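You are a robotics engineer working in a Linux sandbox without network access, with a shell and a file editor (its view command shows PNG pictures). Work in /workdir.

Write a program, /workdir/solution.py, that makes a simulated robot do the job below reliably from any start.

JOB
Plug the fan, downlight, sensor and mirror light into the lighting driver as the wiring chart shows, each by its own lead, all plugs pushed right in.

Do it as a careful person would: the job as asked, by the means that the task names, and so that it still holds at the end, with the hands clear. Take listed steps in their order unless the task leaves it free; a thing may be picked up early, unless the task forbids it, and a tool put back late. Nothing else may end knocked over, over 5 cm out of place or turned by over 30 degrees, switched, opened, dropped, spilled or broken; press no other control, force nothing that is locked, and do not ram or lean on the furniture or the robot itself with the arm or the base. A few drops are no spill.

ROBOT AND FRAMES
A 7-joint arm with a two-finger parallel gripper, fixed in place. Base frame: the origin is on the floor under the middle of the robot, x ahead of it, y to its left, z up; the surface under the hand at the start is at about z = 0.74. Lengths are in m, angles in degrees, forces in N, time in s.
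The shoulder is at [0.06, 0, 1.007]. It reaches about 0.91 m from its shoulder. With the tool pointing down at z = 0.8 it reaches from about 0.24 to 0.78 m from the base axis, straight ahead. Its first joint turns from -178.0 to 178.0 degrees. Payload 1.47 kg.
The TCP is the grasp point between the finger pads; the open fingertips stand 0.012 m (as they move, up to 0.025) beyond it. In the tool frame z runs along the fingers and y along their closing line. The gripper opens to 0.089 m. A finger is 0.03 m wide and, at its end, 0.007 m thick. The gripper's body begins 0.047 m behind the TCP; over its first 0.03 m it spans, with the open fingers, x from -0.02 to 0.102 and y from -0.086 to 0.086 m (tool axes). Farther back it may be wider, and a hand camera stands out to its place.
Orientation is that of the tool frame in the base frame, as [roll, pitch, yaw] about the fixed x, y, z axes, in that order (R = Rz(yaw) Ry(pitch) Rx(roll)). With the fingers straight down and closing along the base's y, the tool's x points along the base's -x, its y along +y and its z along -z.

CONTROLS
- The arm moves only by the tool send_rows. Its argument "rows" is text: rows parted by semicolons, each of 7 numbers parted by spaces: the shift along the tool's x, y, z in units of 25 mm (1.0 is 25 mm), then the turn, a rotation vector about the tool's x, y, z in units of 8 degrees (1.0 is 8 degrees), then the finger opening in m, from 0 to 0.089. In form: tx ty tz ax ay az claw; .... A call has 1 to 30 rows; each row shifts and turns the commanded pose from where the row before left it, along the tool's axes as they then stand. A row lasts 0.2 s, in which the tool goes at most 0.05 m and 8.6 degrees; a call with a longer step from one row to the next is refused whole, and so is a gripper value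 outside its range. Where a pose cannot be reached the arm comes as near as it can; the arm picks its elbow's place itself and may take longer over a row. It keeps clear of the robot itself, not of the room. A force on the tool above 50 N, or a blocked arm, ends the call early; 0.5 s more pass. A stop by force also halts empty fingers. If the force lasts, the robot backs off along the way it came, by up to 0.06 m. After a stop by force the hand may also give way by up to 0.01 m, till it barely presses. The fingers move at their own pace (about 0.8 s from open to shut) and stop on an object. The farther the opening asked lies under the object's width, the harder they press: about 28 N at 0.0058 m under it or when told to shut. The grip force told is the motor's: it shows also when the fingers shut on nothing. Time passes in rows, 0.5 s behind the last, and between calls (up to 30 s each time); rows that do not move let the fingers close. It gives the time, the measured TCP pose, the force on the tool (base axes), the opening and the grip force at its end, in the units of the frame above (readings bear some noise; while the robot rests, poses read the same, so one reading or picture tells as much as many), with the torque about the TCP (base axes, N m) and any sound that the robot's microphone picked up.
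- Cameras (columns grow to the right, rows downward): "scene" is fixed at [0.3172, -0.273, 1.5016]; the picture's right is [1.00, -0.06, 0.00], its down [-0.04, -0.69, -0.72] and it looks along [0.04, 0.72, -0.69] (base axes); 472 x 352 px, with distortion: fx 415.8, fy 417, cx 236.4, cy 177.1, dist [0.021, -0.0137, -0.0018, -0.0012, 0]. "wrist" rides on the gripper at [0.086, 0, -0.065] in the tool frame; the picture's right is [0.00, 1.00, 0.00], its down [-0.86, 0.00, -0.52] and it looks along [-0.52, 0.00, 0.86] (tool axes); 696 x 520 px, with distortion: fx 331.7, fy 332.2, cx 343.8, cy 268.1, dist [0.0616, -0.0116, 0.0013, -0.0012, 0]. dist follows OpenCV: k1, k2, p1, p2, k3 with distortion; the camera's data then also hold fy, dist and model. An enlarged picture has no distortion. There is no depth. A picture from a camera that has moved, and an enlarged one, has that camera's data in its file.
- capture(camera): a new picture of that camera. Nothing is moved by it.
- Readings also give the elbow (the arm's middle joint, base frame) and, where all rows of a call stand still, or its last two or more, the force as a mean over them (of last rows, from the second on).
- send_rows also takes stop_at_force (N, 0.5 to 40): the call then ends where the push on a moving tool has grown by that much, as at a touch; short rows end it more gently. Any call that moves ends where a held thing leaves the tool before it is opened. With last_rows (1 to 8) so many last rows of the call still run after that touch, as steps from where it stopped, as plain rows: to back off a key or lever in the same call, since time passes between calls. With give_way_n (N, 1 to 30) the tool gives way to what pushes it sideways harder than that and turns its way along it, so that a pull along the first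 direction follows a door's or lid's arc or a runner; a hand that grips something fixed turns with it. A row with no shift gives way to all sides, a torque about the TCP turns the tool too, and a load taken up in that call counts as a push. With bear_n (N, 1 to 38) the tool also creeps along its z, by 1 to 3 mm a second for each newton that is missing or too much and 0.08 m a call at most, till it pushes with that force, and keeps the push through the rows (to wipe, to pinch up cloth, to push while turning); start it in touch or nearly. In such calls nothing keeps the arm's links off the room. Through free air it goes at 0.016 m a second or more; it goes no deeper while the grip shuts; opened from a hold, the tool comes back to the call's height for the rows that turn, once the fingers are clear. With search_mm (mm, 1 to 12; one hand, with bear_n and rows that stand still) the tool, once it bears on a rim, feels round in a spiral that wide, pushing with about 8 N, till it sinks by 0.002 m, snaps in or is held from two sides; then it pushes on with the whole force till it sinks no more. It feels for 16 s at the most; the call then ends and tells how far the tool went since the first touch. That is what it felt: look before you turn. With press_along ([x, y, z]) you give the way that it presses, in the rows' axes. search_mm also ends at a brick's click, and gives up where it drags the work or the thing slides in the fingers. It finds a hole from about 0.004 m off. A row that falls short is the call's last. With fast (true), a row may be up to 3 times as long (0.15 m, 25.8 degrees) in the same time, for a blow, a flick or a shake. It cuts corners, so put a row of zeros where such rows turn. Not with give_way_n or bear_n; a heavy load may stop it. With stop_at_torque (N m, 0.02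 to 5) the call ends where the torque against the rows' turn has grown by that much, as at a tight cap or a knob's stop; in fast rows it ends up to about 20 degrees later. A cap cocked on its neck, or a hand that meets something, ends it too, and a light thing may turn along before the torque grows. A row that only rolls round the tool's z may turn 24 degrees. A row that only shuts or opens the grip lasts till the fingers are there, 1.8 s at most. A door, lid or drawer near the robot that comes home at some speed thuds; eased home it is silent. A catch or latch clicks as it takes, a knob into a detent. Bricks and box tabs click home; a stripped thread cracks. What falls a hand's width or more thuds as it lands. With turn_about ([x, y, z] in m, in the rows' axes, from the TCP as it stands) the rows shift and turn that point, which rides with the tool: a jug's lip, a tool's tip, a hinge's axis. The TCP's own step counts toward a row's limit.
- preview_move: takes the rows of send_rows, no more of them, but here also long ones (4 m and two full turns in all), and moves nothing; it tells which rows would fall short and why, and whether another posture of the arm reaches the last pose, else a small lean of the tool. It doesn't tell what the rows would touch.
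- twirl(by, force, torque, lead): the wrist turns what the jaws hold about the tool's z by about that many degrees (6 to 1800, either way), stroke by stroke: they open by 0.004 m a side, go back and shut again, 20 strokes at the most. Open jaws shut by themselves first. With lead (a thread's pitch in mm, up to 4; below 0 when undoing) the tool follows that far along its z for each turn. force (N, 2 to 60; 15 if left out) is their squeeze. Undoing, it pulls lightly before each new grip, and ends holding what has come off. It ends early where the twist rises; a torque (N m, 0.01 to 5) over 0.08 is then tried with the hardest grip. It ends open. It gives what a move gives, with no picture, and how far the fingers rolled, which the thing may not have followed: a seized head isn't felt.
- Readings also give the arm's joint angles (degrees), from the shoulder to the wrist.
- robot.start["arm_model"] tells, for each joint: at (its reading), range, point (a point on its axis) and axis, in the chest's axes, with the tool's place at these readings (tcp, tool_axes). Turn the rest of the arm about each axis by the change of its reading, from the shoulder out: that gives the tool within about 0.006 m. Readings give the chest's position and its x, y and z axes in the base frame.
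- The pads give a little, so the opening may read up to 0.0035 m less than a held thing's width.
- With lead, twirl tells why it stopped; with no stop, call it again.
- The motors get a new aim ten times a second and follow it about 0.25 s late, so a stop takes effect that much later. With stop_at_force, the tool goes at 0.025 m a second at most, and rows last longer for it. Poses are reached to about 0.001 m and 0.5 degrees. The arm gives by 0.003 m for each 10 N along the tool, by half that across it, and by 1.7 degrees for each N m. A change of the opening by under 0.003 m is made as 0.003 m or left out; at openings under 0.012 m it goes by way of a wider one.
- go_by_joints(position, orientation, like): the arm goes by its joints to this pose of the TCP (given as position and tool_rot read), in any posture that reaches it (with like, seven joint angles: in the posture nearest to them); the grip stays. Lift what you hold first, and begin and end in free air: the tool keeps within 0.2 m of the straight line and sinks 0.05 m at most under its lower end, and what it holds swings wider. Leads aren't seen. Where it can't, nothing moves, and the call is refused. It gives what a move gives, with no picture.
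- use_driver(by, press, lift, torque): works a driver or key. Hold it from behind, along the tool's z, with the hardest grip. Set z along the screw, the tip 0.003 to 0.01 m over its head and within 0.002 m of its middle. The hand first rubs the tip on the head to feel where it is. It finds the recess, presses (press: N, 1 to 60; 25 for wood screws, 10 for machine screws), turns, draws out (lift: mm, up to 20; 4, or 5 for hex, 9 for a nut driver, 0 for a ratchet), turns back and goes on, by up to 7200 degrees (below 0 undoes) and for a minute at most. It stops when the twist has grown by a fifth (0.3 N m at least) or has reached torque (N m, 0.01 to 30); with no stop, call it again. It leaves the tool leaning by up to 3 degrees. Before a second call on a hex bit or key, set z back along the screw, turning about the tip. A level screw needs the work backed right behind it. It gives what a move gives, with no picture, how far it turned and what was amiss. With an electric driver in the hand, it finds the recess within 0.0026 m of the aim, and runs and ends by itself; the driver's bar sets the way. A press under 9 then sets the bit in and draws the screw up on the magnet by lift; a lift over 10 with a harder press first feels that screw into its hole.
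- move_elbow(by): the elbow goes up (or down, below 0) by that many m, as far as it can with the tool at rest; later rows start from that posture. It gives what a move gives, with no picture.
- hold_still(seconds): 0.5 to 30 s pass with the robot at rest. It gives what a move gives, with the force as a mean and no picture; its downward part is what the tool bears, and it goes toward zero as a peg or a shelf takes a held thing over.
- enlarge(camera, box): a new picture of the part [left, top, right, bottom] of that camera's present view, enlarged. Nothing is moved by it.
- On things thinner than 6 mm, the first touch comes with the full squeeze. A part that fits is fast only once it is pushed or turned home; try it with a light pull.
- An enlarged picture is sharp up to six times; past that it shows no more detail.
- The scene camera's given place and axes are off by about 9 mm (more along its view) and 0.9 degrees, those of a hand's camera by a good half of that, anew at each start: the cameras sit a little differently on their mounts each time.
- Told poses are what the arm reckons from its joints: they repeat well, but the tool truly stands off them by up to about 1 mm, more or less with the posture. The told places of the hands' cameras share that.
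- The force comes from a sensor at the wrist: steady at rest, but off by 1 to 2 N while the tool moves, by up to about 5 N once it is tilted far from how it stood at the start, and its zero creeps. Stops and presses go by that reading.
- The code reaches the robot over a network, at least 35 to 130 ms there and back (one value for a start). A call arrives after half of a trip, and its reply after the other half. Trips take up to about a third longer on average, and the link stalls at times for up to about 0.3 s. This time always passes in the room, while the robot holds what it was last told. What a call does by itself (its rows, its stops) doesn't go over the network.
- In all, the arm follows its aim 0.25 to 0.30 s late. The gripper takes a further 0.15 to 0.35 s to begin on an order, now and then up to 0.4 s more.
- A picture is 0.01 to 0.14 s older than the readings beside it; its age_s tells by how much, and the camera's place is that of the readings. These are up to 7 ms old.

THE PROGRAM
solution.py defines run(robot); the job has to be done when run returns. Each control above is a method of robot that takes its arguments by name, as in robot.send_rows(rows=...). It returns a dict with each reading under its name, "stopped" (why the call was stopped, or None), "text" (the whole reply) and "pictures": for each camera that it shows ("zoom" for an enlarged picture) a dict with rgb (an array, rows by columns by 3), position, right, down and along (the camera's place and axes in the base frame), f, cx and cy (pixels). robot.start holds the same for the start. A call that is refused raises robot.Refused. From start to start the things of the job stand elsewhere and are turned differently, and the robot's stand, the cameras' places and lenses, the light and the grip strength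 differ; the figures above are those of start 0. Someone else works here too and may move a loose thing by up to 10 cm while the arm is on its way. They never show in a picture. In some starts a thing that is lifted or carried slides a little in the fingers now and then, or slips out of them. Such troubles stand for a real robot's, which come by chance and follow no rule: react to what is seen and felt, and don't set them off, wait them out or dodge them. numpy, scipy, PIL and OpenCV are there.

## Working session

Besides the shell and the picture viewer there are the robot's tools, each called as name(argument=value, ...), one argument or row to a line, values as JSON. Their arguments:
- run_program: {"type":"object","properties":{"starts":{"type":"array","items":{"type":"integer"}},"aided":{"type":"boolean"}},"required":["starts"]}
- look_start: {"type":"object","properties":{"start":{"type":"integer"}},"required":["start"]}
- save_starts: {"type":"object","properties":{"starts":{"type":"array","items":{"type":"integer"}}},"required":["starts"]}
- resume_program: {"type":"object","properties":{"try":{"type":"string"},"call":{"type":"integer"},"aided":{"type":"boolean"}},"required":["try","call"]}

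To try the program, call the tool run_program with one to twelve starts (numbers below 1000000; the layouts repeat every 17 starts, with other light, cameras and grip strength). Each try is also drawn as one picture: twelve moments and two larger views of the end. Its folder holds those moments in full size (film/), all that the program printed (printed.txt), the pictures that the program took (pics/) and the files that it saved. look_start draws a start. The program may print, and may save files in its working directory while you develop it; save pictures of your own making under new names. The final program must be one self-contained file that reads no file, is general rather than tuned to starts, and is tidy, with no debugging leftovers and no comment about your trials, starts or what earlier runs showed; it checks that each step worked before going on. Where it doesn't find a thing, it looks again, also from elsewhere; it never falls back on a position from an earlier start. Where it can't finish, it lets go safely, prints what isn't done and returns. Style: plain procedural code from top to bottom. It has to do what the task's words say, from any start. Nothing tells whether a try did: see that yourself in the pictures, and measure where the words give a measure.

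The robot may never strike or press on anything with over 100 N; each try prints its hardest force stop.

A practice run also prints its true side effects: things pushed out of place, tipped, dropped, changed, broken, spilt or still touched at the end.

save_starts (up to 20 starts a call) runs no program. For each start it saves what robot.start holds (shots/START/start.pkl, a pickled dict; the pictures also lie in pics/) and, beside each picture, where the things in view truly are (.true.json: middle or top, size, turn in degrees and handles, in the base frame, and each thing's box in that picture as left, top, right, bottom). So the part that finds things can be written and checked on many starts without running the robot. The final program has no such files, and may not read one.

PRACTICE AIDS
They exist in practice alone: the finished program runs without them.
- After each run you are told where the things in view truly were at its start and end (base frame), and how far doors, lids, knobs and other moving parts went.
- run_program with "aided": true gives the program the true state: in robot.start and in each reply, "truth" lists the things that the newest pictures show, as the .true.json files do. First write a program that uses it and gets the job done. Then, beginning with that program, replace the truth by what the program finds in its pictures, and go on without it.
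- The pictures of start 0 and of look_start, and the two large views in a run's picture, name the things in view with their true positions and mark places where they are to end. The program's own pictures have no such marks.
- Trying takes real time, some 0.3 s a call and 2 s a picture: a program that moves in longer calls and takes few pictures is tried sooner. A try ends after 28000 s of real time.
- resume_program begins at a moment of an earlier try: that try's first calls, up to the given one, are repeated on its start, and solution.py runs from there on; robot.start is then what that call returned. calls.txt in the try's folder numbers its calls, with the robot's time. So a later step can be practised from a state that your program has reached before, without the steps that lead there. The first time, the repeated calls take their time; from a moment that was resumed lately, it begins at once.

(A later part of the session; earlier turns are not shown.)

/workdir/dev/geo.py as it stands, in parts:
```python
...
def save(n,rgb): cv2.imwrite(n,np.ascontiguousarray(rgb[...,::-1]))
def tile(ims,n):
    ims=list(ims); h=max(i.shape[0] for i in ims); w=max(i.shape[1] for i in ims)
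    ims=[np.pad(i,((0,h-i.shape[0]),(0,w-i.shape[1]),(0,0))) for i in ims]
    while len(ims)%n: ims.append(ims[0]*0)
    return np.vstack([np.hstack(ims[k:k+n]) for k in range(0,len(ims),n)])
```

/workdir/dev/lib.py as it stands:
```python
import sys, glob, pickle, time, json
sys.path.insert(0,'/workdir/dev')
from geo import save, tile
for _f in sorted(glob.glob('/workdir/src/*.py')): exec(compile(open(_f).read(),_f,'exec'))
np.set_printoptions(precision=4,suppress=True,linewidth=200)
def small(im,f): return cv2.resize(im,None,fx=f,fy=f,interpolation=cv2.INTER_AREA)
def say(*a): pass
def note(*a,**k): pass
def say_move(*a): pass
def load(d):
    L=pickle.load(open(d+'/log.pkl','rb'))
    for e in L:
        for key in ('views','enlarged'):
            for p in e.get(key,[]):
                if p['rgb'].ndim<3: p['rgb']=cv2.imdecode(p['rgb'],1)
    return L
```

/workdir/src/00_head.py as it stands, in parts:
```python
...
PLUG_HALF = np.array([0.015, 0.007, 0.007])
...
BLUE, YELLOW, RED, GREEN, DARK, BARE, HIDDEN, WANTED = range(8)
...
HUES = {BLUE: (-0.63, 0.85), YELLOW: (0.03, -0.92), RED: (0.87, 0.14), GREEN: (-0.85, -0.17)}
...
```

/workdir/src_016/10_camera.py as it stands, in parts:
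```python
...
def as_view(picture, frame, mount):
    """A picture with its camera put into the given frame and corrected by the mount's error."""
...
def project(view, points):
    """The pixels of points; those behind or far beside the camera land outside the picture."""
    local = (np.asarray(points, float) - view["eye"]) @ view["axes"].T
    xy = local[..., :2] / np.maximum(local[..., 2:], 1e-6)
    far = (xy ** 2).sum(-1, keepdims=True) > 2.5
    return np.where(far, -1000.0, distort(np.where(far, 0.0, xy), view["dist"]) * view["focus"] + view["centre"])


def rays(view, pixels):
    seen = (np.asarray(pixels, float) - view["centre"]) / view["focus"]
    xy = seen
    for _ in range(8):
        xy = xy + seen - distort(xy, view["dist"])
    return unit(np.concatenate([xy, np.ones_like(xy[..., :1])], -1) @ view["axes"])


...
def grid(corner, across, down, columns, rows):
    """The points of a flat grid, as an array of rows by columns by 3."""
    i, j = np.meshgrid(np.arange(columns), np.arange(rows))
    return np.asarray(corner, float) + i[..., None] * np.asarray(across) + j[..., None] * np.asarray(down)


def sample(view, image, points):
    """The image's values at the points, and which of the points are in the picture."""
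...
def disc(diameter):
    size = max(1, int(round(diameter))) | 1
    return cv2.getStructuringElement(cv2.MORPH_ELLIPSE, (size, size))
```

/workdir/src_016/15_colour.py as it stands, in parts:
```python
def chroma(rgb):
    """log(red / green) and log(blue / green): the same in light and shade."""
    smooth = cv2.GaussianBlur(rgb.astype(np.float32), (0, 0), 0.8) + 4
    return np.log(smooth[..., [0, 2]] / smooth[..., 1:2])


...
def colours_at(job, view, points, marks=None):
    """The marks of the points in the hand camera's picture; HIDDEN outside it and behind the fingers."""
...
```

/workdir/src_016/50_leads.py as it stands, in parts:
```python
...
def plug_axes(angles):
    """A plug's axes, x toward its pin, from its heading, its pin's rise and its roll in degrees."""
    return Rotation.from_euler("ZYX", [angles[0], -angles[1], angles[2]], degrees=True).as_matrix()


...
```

View /workdir/view/a.png

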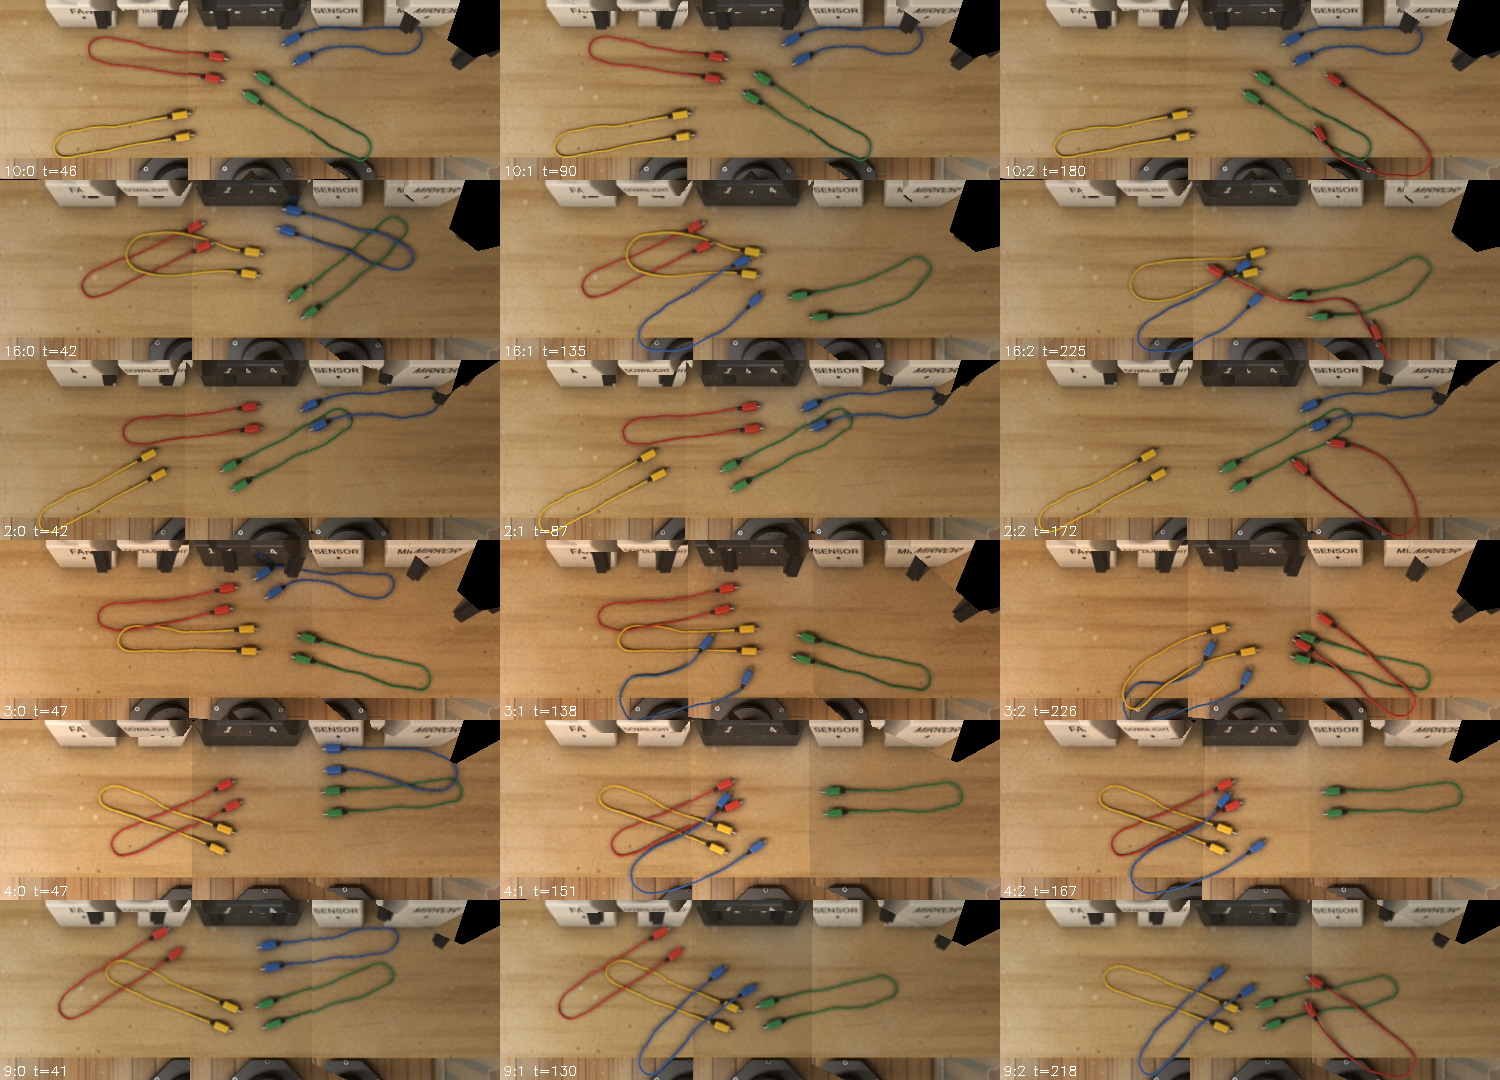

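View /workdir/view/b.png

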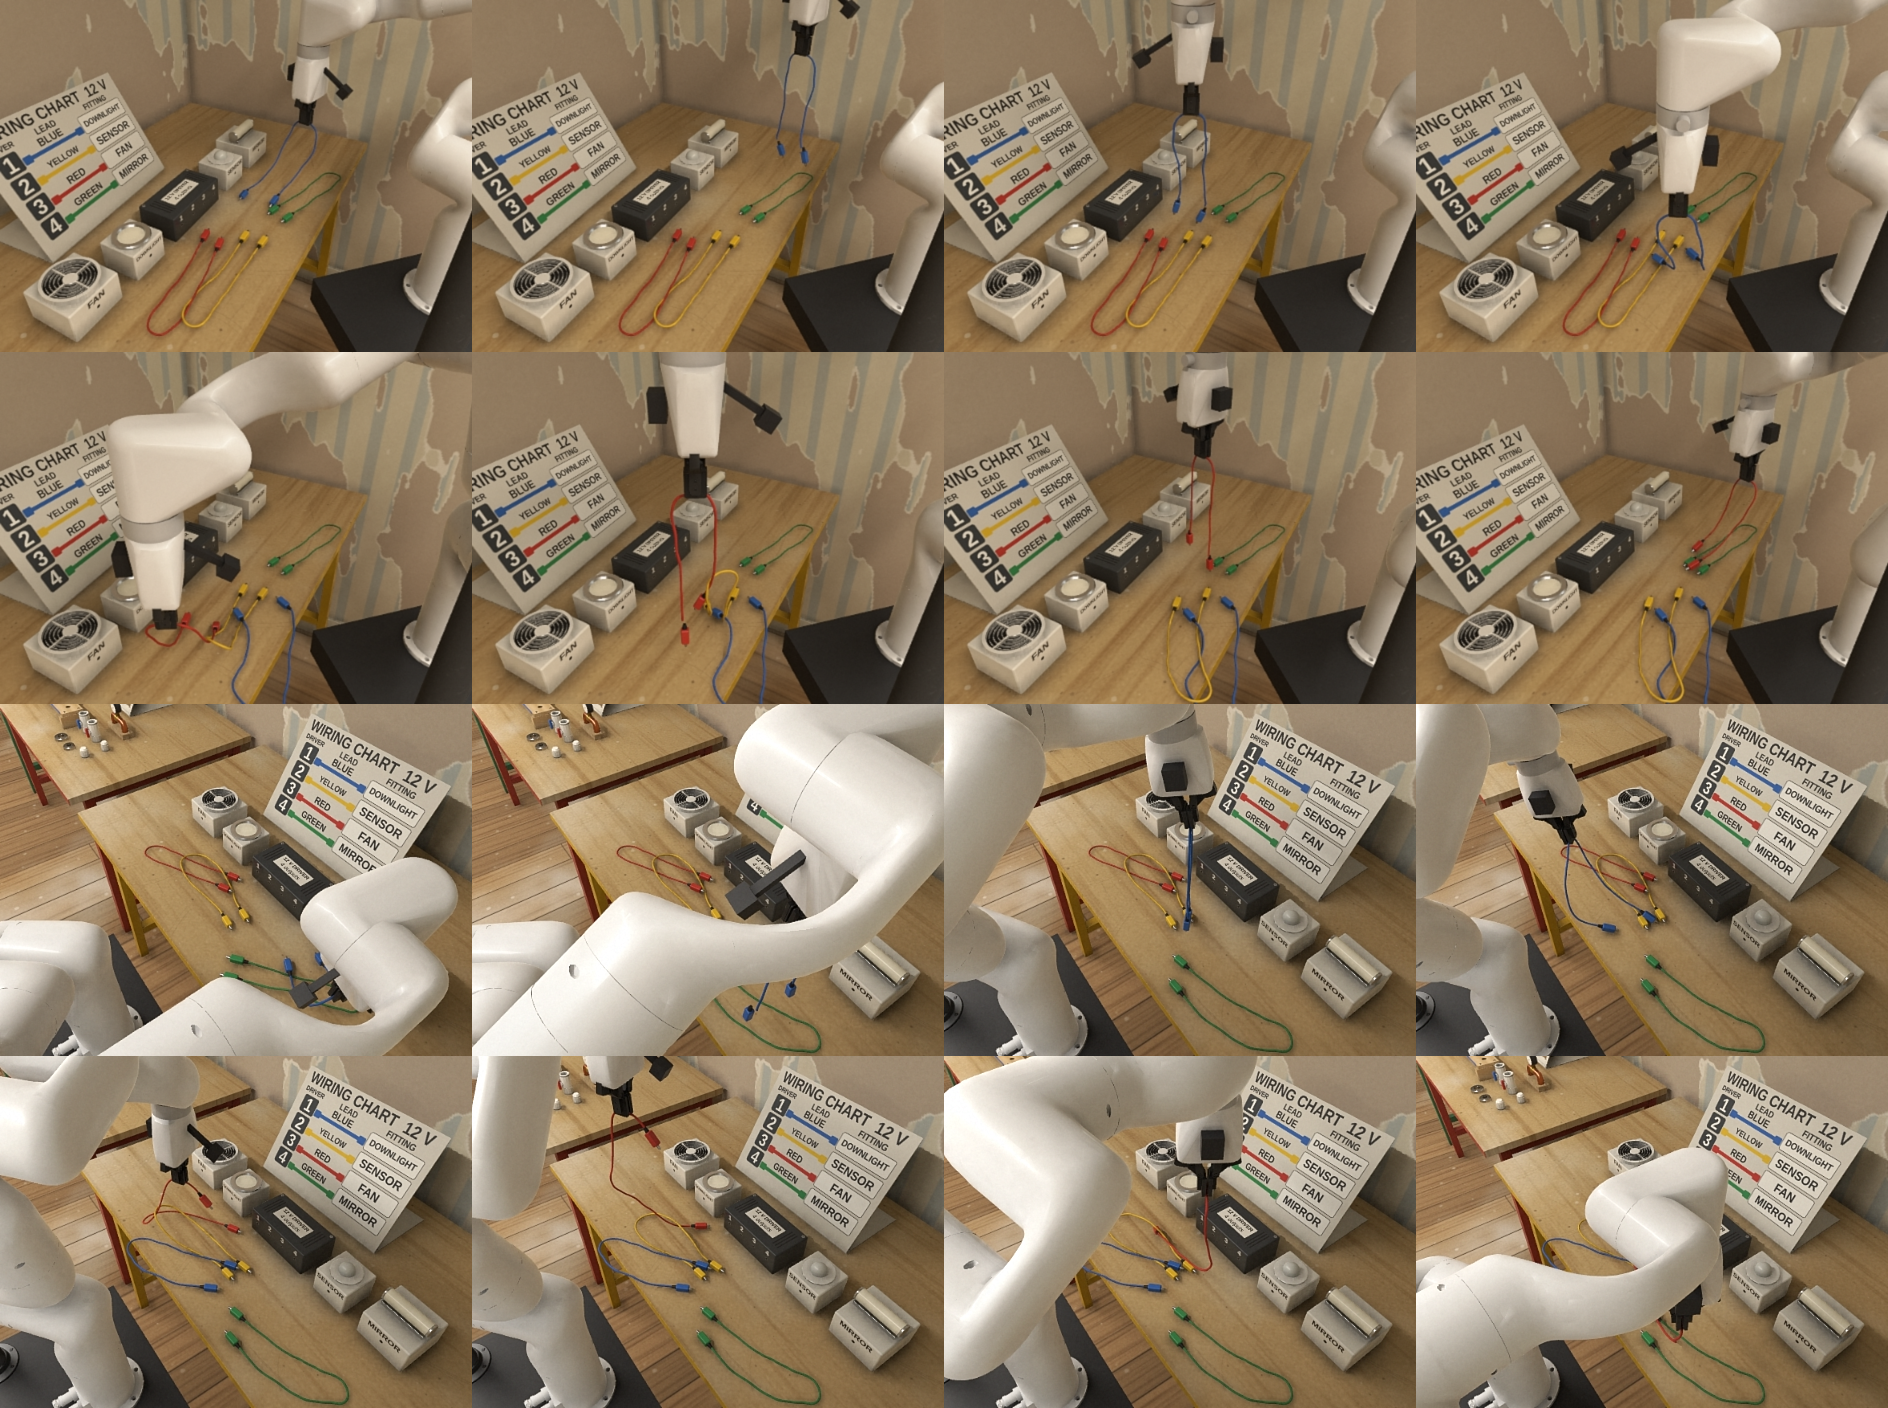

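```bash
cd /workdir && cat > dev/t_share.py <<'E'
exec(open('dev/lib.py').read())
rows=[]
for d in sorted(glob.glob('runs/016_*')):
    L=pickle.load(open(d+'/log.pkl','rb'))
    for e in L:
        if e['kind']!='hover': continue
        p=e['views'][0]; p['rgb']=cv2.imdecode(p['rgb'],1); v=as_view(p,e['frame'],e['mount']); job=dict(table_colour=e['table_colour']); plug=e['plug']
        pts=plug["at"] + grid([-0.011, -0.004, 0], [0.002, 0, 0], [0, 0.002, 0], 12, 5) @ plug_axes(plug["angles"]).T
        m=colours_at(job,v,pts)
        t,_=sample(v,chroma(v['rgb'])-job['table_colour'],pts); hue=np.array(HUES[plug['colour']]); tw=t@hue/(hue@hue)
        rows.append((np.mean(m==plug['colour']),np.mean(m==BARE),np.mean(m==HIDDEN),np.percentile(tw,20),np.median(tw),plug['colour'],d))
for r in sorted(rows)[:14]: print(np.round(r[:5],2),r[5:])
print(len(rows)); print(sorted(np.round([r[3] for r in rows],2))[:12])
E
python3 dev/t_share.py; cat src/31_sockets.py | head -80
```

```text
[0.37 0.63 0.   0.43 0.47] (1, 'runs/016_start0')
[0.38 0.62 0.   0.43 0.47] (1, 'runs/016_start0')
[0.38 0.62 0.   0.43 0.47] (1, 'runs/016_start0')
[0.53 0.47 0.   0.47 0.51] (1, 'runs/016_start0')
[0.67 0.33 0.   0.48 0.51] (1, 'runs/016_start0')
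[0.67 0.33 0.   0.49 0.52] (1, 'runs/016_start0')
[ 0.75  0.1   0.   -0.21  1.14] (1, 'runs/016_start16')
[0.78 0.07 0.   0.59 1.08] (1, 'runs/016_start4')
[0.8  0.08 0.   0.68 0.87] (1, 'runs/016_start0')
[0.83 0.03 0.   0.63 1.23] (1, 'runs/016_start1')
[0.83 0.17 0.   0.63 0.89] (1, 'runs/016_start0')
[0.87 0.13 0.   0.85 1.12] (1, 'runs/016_start6')
[0.88 0.02 0.   0.74 1.02] (2, 'runs/016_start4')
[0.92 0.03 0.   0.95 0.98] (1, 'runs/016_start6')
136
[np.float64(-0.21), np.float64(0.43), np.float64(0.43), np.float64(0.43), np.float64(0.47), np.float64(0.48), np.float64(0.49), np.float64(0.59), np.float64(0.63), np.float64(0.63), np.float64(0.66), np.float64(0.67)]
def peak_offset(before, at, after):
    return 0.5 * (before - after) / min(before - 2 * at + after, -1e-9)


def holes_in(view, left, right, reach):
    """The sockets seen on the row's front between two values of y, within reach of the sockets' height.

    Each comes as its pixel and whether it is a port of the driver (a bright ring) or a fitting's (a dark dot)."""
    step, margin = 0.0004, 16
    columns, rows = int((left - right) / step) + 2 * margin, int(2 * reach / step) + 2 * margin
    corner = np.array([0, left + margin * step, SOCKET_HEIGHT + reach + margin * step])
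    front, inside = sample(view, grey(view), grid(corner, [0, -step, 0], [0, 0, -step], columns, rows))
    radius = np.hypot(*np.mgrid[-margin:margin + 1, -margin:margin + 1]) * step
    dot = cv2.GaussianBlur((radius > SOCKET_RADIUS).astype(np.float32), (0, 0), 1.2)
    ring = np.exp(-0.5 * ((radius - SOCKET_RADIUS) / 0.0006) ** 2).astype(np.float32) + 0.3 * dot
    inner = np.s_[margin:-margin, margin:-margin]
    whole = ndimage.minimum_filter(inside, 2 * margin + 1)[inner]
    around = cv2.blur(front, (2 * margin + 1, 2 * margin + 1))[inner]
    middle = cv2.blur(front, (7, 7))[inner]
    holes = []
    for is_port, pattern, least, plausible in ((True, ring, 0.6, middle < 1.1 * around), (False, dot, 0.85, middle < 0.5 * around)):
        score = cv2.matchTemplate(front, pattern, cv2.TM_CCOEFF_NORMED)
        peaks = (score == ndimage.maximum_filter(score, 2 * margin)) & (score > least) & whole & plausible
        for j, i in np.argwhere(peaks[1:-1, 1:-1]) + 1:
            across = i + margin + peak_offset(*score[j, i - 1:i + 2])
            down = j + margin + peak_offset(*score[j - 1:j + 2, i])
            holes.append((project(view, corner - [0, across * step, down * step]), is_port))
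    return holes


def gather_holes(job, pictures, with_ports):
    """The sightings of sockets in the pictures, from left to right in one group for each socket."""
    sightings = []
    for picture in pictures:
        view = as_view(picture, job["frame"], job["mount"])
        for pixel, is_port in holes_in(view, 0.5, -0.5, 0.02):
            if with_ports or not is_port:
                sightings.append({"picture": picture, "pixel": pixel, "is_port": is_port,
                                  "at": on_plane(view, pixel, 2, SOCKET_HEIGHT)})
    sightings.sort(key=lambda s: -s["at"][1])
    gaps = [k for k in range(1, len(sightings))
            if sightings[k - 1]["at"][1] - sightings[k]["at"][1] > (0.012 if with_ports else 0.04)]
    groups = [sightings[a:b] for a, b in zip([0] + gaps, gaps + [len(sightings)])]
    return [group for group in groups if len(group) >= 2]


def calibrate(job, groups):
    """Fit the camera's mount and the sockets' places to the sightings, and lay the row's frame through the sockets.

    Gives the median error in pixels."""
    def pixel_errors(x):
        return np.concatenate([project(as_view(s["picture"], job["frame"], x[:6]), place) - s["pixel"]
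                               for group, place in zip(groups, x[6:].reshape(-1, 3)) for s in group])

    def errors(x):
        places = x[6:].reshape(-1, 3)
        off_line = places[:, 0] - np.polyval(np.polyfit(places[:, 1], places[:, 0], 1), places[:, 1])
        return np.concatenate([pixel_errors(x), x[:3] / 0.015, x[3:6] / 0.03, off_line / 0.001,
                               (places[:, 2] - places[:, 2].mean()) / 0.001])

    guess = np.concatenate([job["mount"]] + [np.median([s["at"] for s in group], 0) for group in groups])
    x = least_squares(errors, guess, x_scale=0.001, loss="soft_l1").x
    error = float(np.median(np.abs(pixel_errors(x))))
    origin, basis = job["frame"]
    places = x[6:].reshape(-1, 3)
    ports = [place for place, group in zip(places, groups) if group[0]["is_port"]]
    slope, offset = np.polyfit(places[:, 1], places[:, 0], 1)
    middle = np.mean(ports, 0)[1] if len(ports) == 4 else 0.0
    new_origin = origin + basis @ [offset + slope * middle, middle, places[:, 2].mean() - SOCKET_HEIGHT]
    job["frame"] = row_frame(new_origin, bearing(basis @ [1.0, -slope, 0.0]))
    job["mount"] = x[:6]
    job["sockets"] = [{"at": (origin + basis @ place - new_origin) @ job["frame"][1], "is_port": group[0]["is_port"],
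                       "pictures": [s["picture"] for s in group], "plugged": False, "doubted": False}
                      for place, group in zip(places, groups)]
    return error
```

```bash
cd /workdir && cat > dev/t_nose.py <<'E'
exec(open('dev/lib.py').read())
ims=[]
for d in sorted(glob.glob('runs/016_*')):
    L=pickle.load(open(d+'/log.pkl','rb')); prev=[]
    for k,e in enumerate([e for e in L if e['kind']=='map']):
        st=pickle.loads(e['state'])
        for s in st['sockets']:
            if s['doubted'] and tuple(s['at']) not in prev:
                job=dict(table_colour=e['table_colour']); out=[]
                for p in e['views']:
                    v=as_view({**p,'rgb':cv2.imdecode(p['rgb'],1)},e['frame'],e['mount'])
                    nose = grid(s["at"] + [-0.0045, -0.002, PLUG_HALF[2]], [-0.001, 0, 0], [0, 0.002, 0], 2, 3)
                    m=colours_at(job,v,nose); out.append(m.ravel().tolist())
                    u=project(v,nose).reshape(-1,2)
                    if (m!=HIDDEN).any():
                        c=u.mean(0); im=cv2.getRectSubPix(v['rgb'],(40,40),tuple(map(float,c))); im=cv2.resize(im,None,fx=5,fy=5,interpolation=cv2.INTER_NEAREST)
                        for q in u: cv2.circle(im,tuple(np.int32((q-c+20)*5)),1,(255,0,255),-1)
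                        cv2.putText(im,f"{d[-2:]}:{k}",(2,12),0,0.45,(255,255,255)); ims.append(im)
                print(d,k,s['at'].round(3),out)
        prev=[tuple(s['at']) for s in st['sockets'] if s['doubted']]
save('view/b.png',tile(ims,8))
L=pickle.load(open('runs/016_start0/log.pkl','rb'))
for e in L:
    if e['kind']=='hover' and e['plug']['colour']==1:
        p=e['views'][0]; p['rgb']=cv2.imdecode(p['rgb'],1); v=as_view(p,e['frame'],e['mount']); plug=e['plug']
        pts=plug["at"] + grid([-0.011, -0.004, 0], [0.002, 0, 0], [0, 0.002, 0], 12, 5) @ plug_axes(plug["angles"]).T
        b=v['rgb'].max(2).astype(np.float32); b/=np.percentile(b,70); print(round(e['share'],2),np.percentile(sample(v,b,pts)[0],[10,50,90]),np.median(sample(v,v['rgb'],pts)[0].reshape(-1,3),0))
E
python3 dev/t_nose.py
```

```text
runs/016_start1 7 [-0.     0.181  0.036] [[5, 5, 4, 4, 4, 4], [5, 5, 5, 5, 5, 5], [6, 6, 6, 6, 6, 6]]
runs/016_start1 16 [-0.     0.181  0.036] [[5, 5, 5, 5, 5, 5], [5, 5, 5, 5, 5, 5], [6, 6, 6, 6, 6, 6]]
runs/016_start16 9 [-0.     0.18   0.036] [[6, 6, 6, 6, 6, 6], [5, 5, 5, 5, 5, 5], [5, 5, 5, 5, 5, 5]]
runs/016_start2 2 [-0.     0.18   0.036] [[4, 4, 4, 4, 4, 4], [5, 5, 5, 5, 5, 5], [6, 6, 6, 6, 6, 6]]
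runs/016_start3 2 [-0.    -0.325  0.036] [[6, 4, 4, 4, 4, 4], [5, 5, 3, 3, 3, 3], [6, 6, 6, 6, 6, 6]]
runs/016_start3 6 [-0.    -0.325  0.036] [[6, 4, 4, 4, 4, 4], [5, 3, 3, 3, 3, 3], [6, 6, 6, 6, 6, 6]]
runs/016_start3 16 [-0.    -0.325  0.036] [[6, 4, 4, 4, 4, 4], [5, 5, 3, 3, 3, 3], [6, 6, 6, 6, 6, 6]]
runs/016_start3 17 [0.    0.023 0.036] [[5, 5, 5, 1, 5, 1], [5, 5, 4, 4, 4, 4], [6, 6, 6, 6, 6, 6]]
runs/016_start3 17 [ 0.    -0.069  0.036] [[4, 4, 4, 3, 4, 4], [4, 4, 4, 4, 5, 4], [3, 3, 3, 3, 3, 3]]
runs/016_start8 19 [-0.     0.023  0.036] [[5, 5, 5, 5, 5, 5], [5, 5, 5, 5, 5, 5], [6, 6, 6, 6, 6, 6]]
1.0 [1.1672 1.2995 1.3321] [187. 162.  45.]
0.8 [1.0694 1.3002 1.3662] [199. 172.  51.]
0.67 [1.0989 1.3304 1.3801] [209. 188.  80.]
0.53 [1.0964 1.3211 1.3831] [215. 194.  83.]
0.67 [1.0607 1.3257 1.3828] [198. 178.  75.]
0.38 [0.9768 1.2924 1.3227] [209. 189.  83.]
0.37 [1.0359 1.2871 1.3423] [214.  193.   86.5]
0.38 [1.0499 1.2877 1.3216] [210.  189.   82.5]
0.83 [1.0492 1.2809 1.3031] [211. 186.  52.]
```

View /workdir/view/b.png

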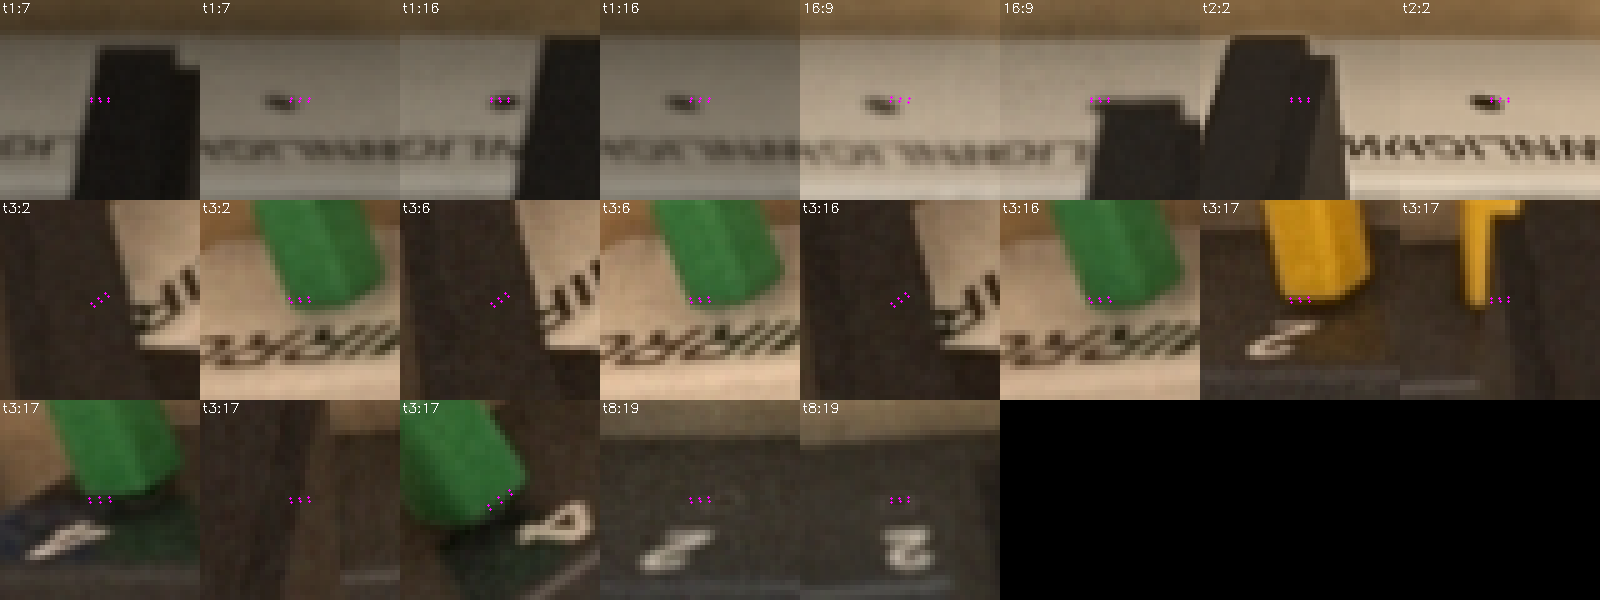

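```bash
cd /workdir && cat > dev/t_mask.py <<'E'
exec(open('dev/lib.py').read())
ims=[]
for d,k in (('runs/016_start3',17),('runs/016_start1',7),('runs/016_start2',2),('runs/016_start8',3)):
    L=pickle.load(open(d+'/log.pkl','rb')); e=[e for e in L if e['kind']=='map'][k]
    p=e['views'][1]; v=as_view({**p,'rgb':cv2.imdecode(p['rgb'],1)},e['frame'],e['mount'])
    uv=np.stack(np.meshgrid(np.arange(696),np.arange(520)),-1); pts=v['eye']+rays(v,uv)*0.3
    h=np.uint8(colours_at(dict(table_colour=e['table_colour']),v,pts)==HIDDEN); im=v['rgb'].copy()
    im[cv2.morphologyEx(h,cv2.MORPH_GRADIENT,disc(3))>0]=(0,255,255); ims.append(im); print(v['centre'],v['focus'],p.get('age_s'))
save('view/b.png',tile(ims,2))
E
python3 dev/t_mask.py
```

```text
[343.8 268.1] [331.7 332.2] 0.115
[343.8 268.1] [331.7 332.2] 0.035
[343.8 268.1] [331.7 332.2] 0.023
[343.8 268.1] [331.7 332.2] 0.023
```

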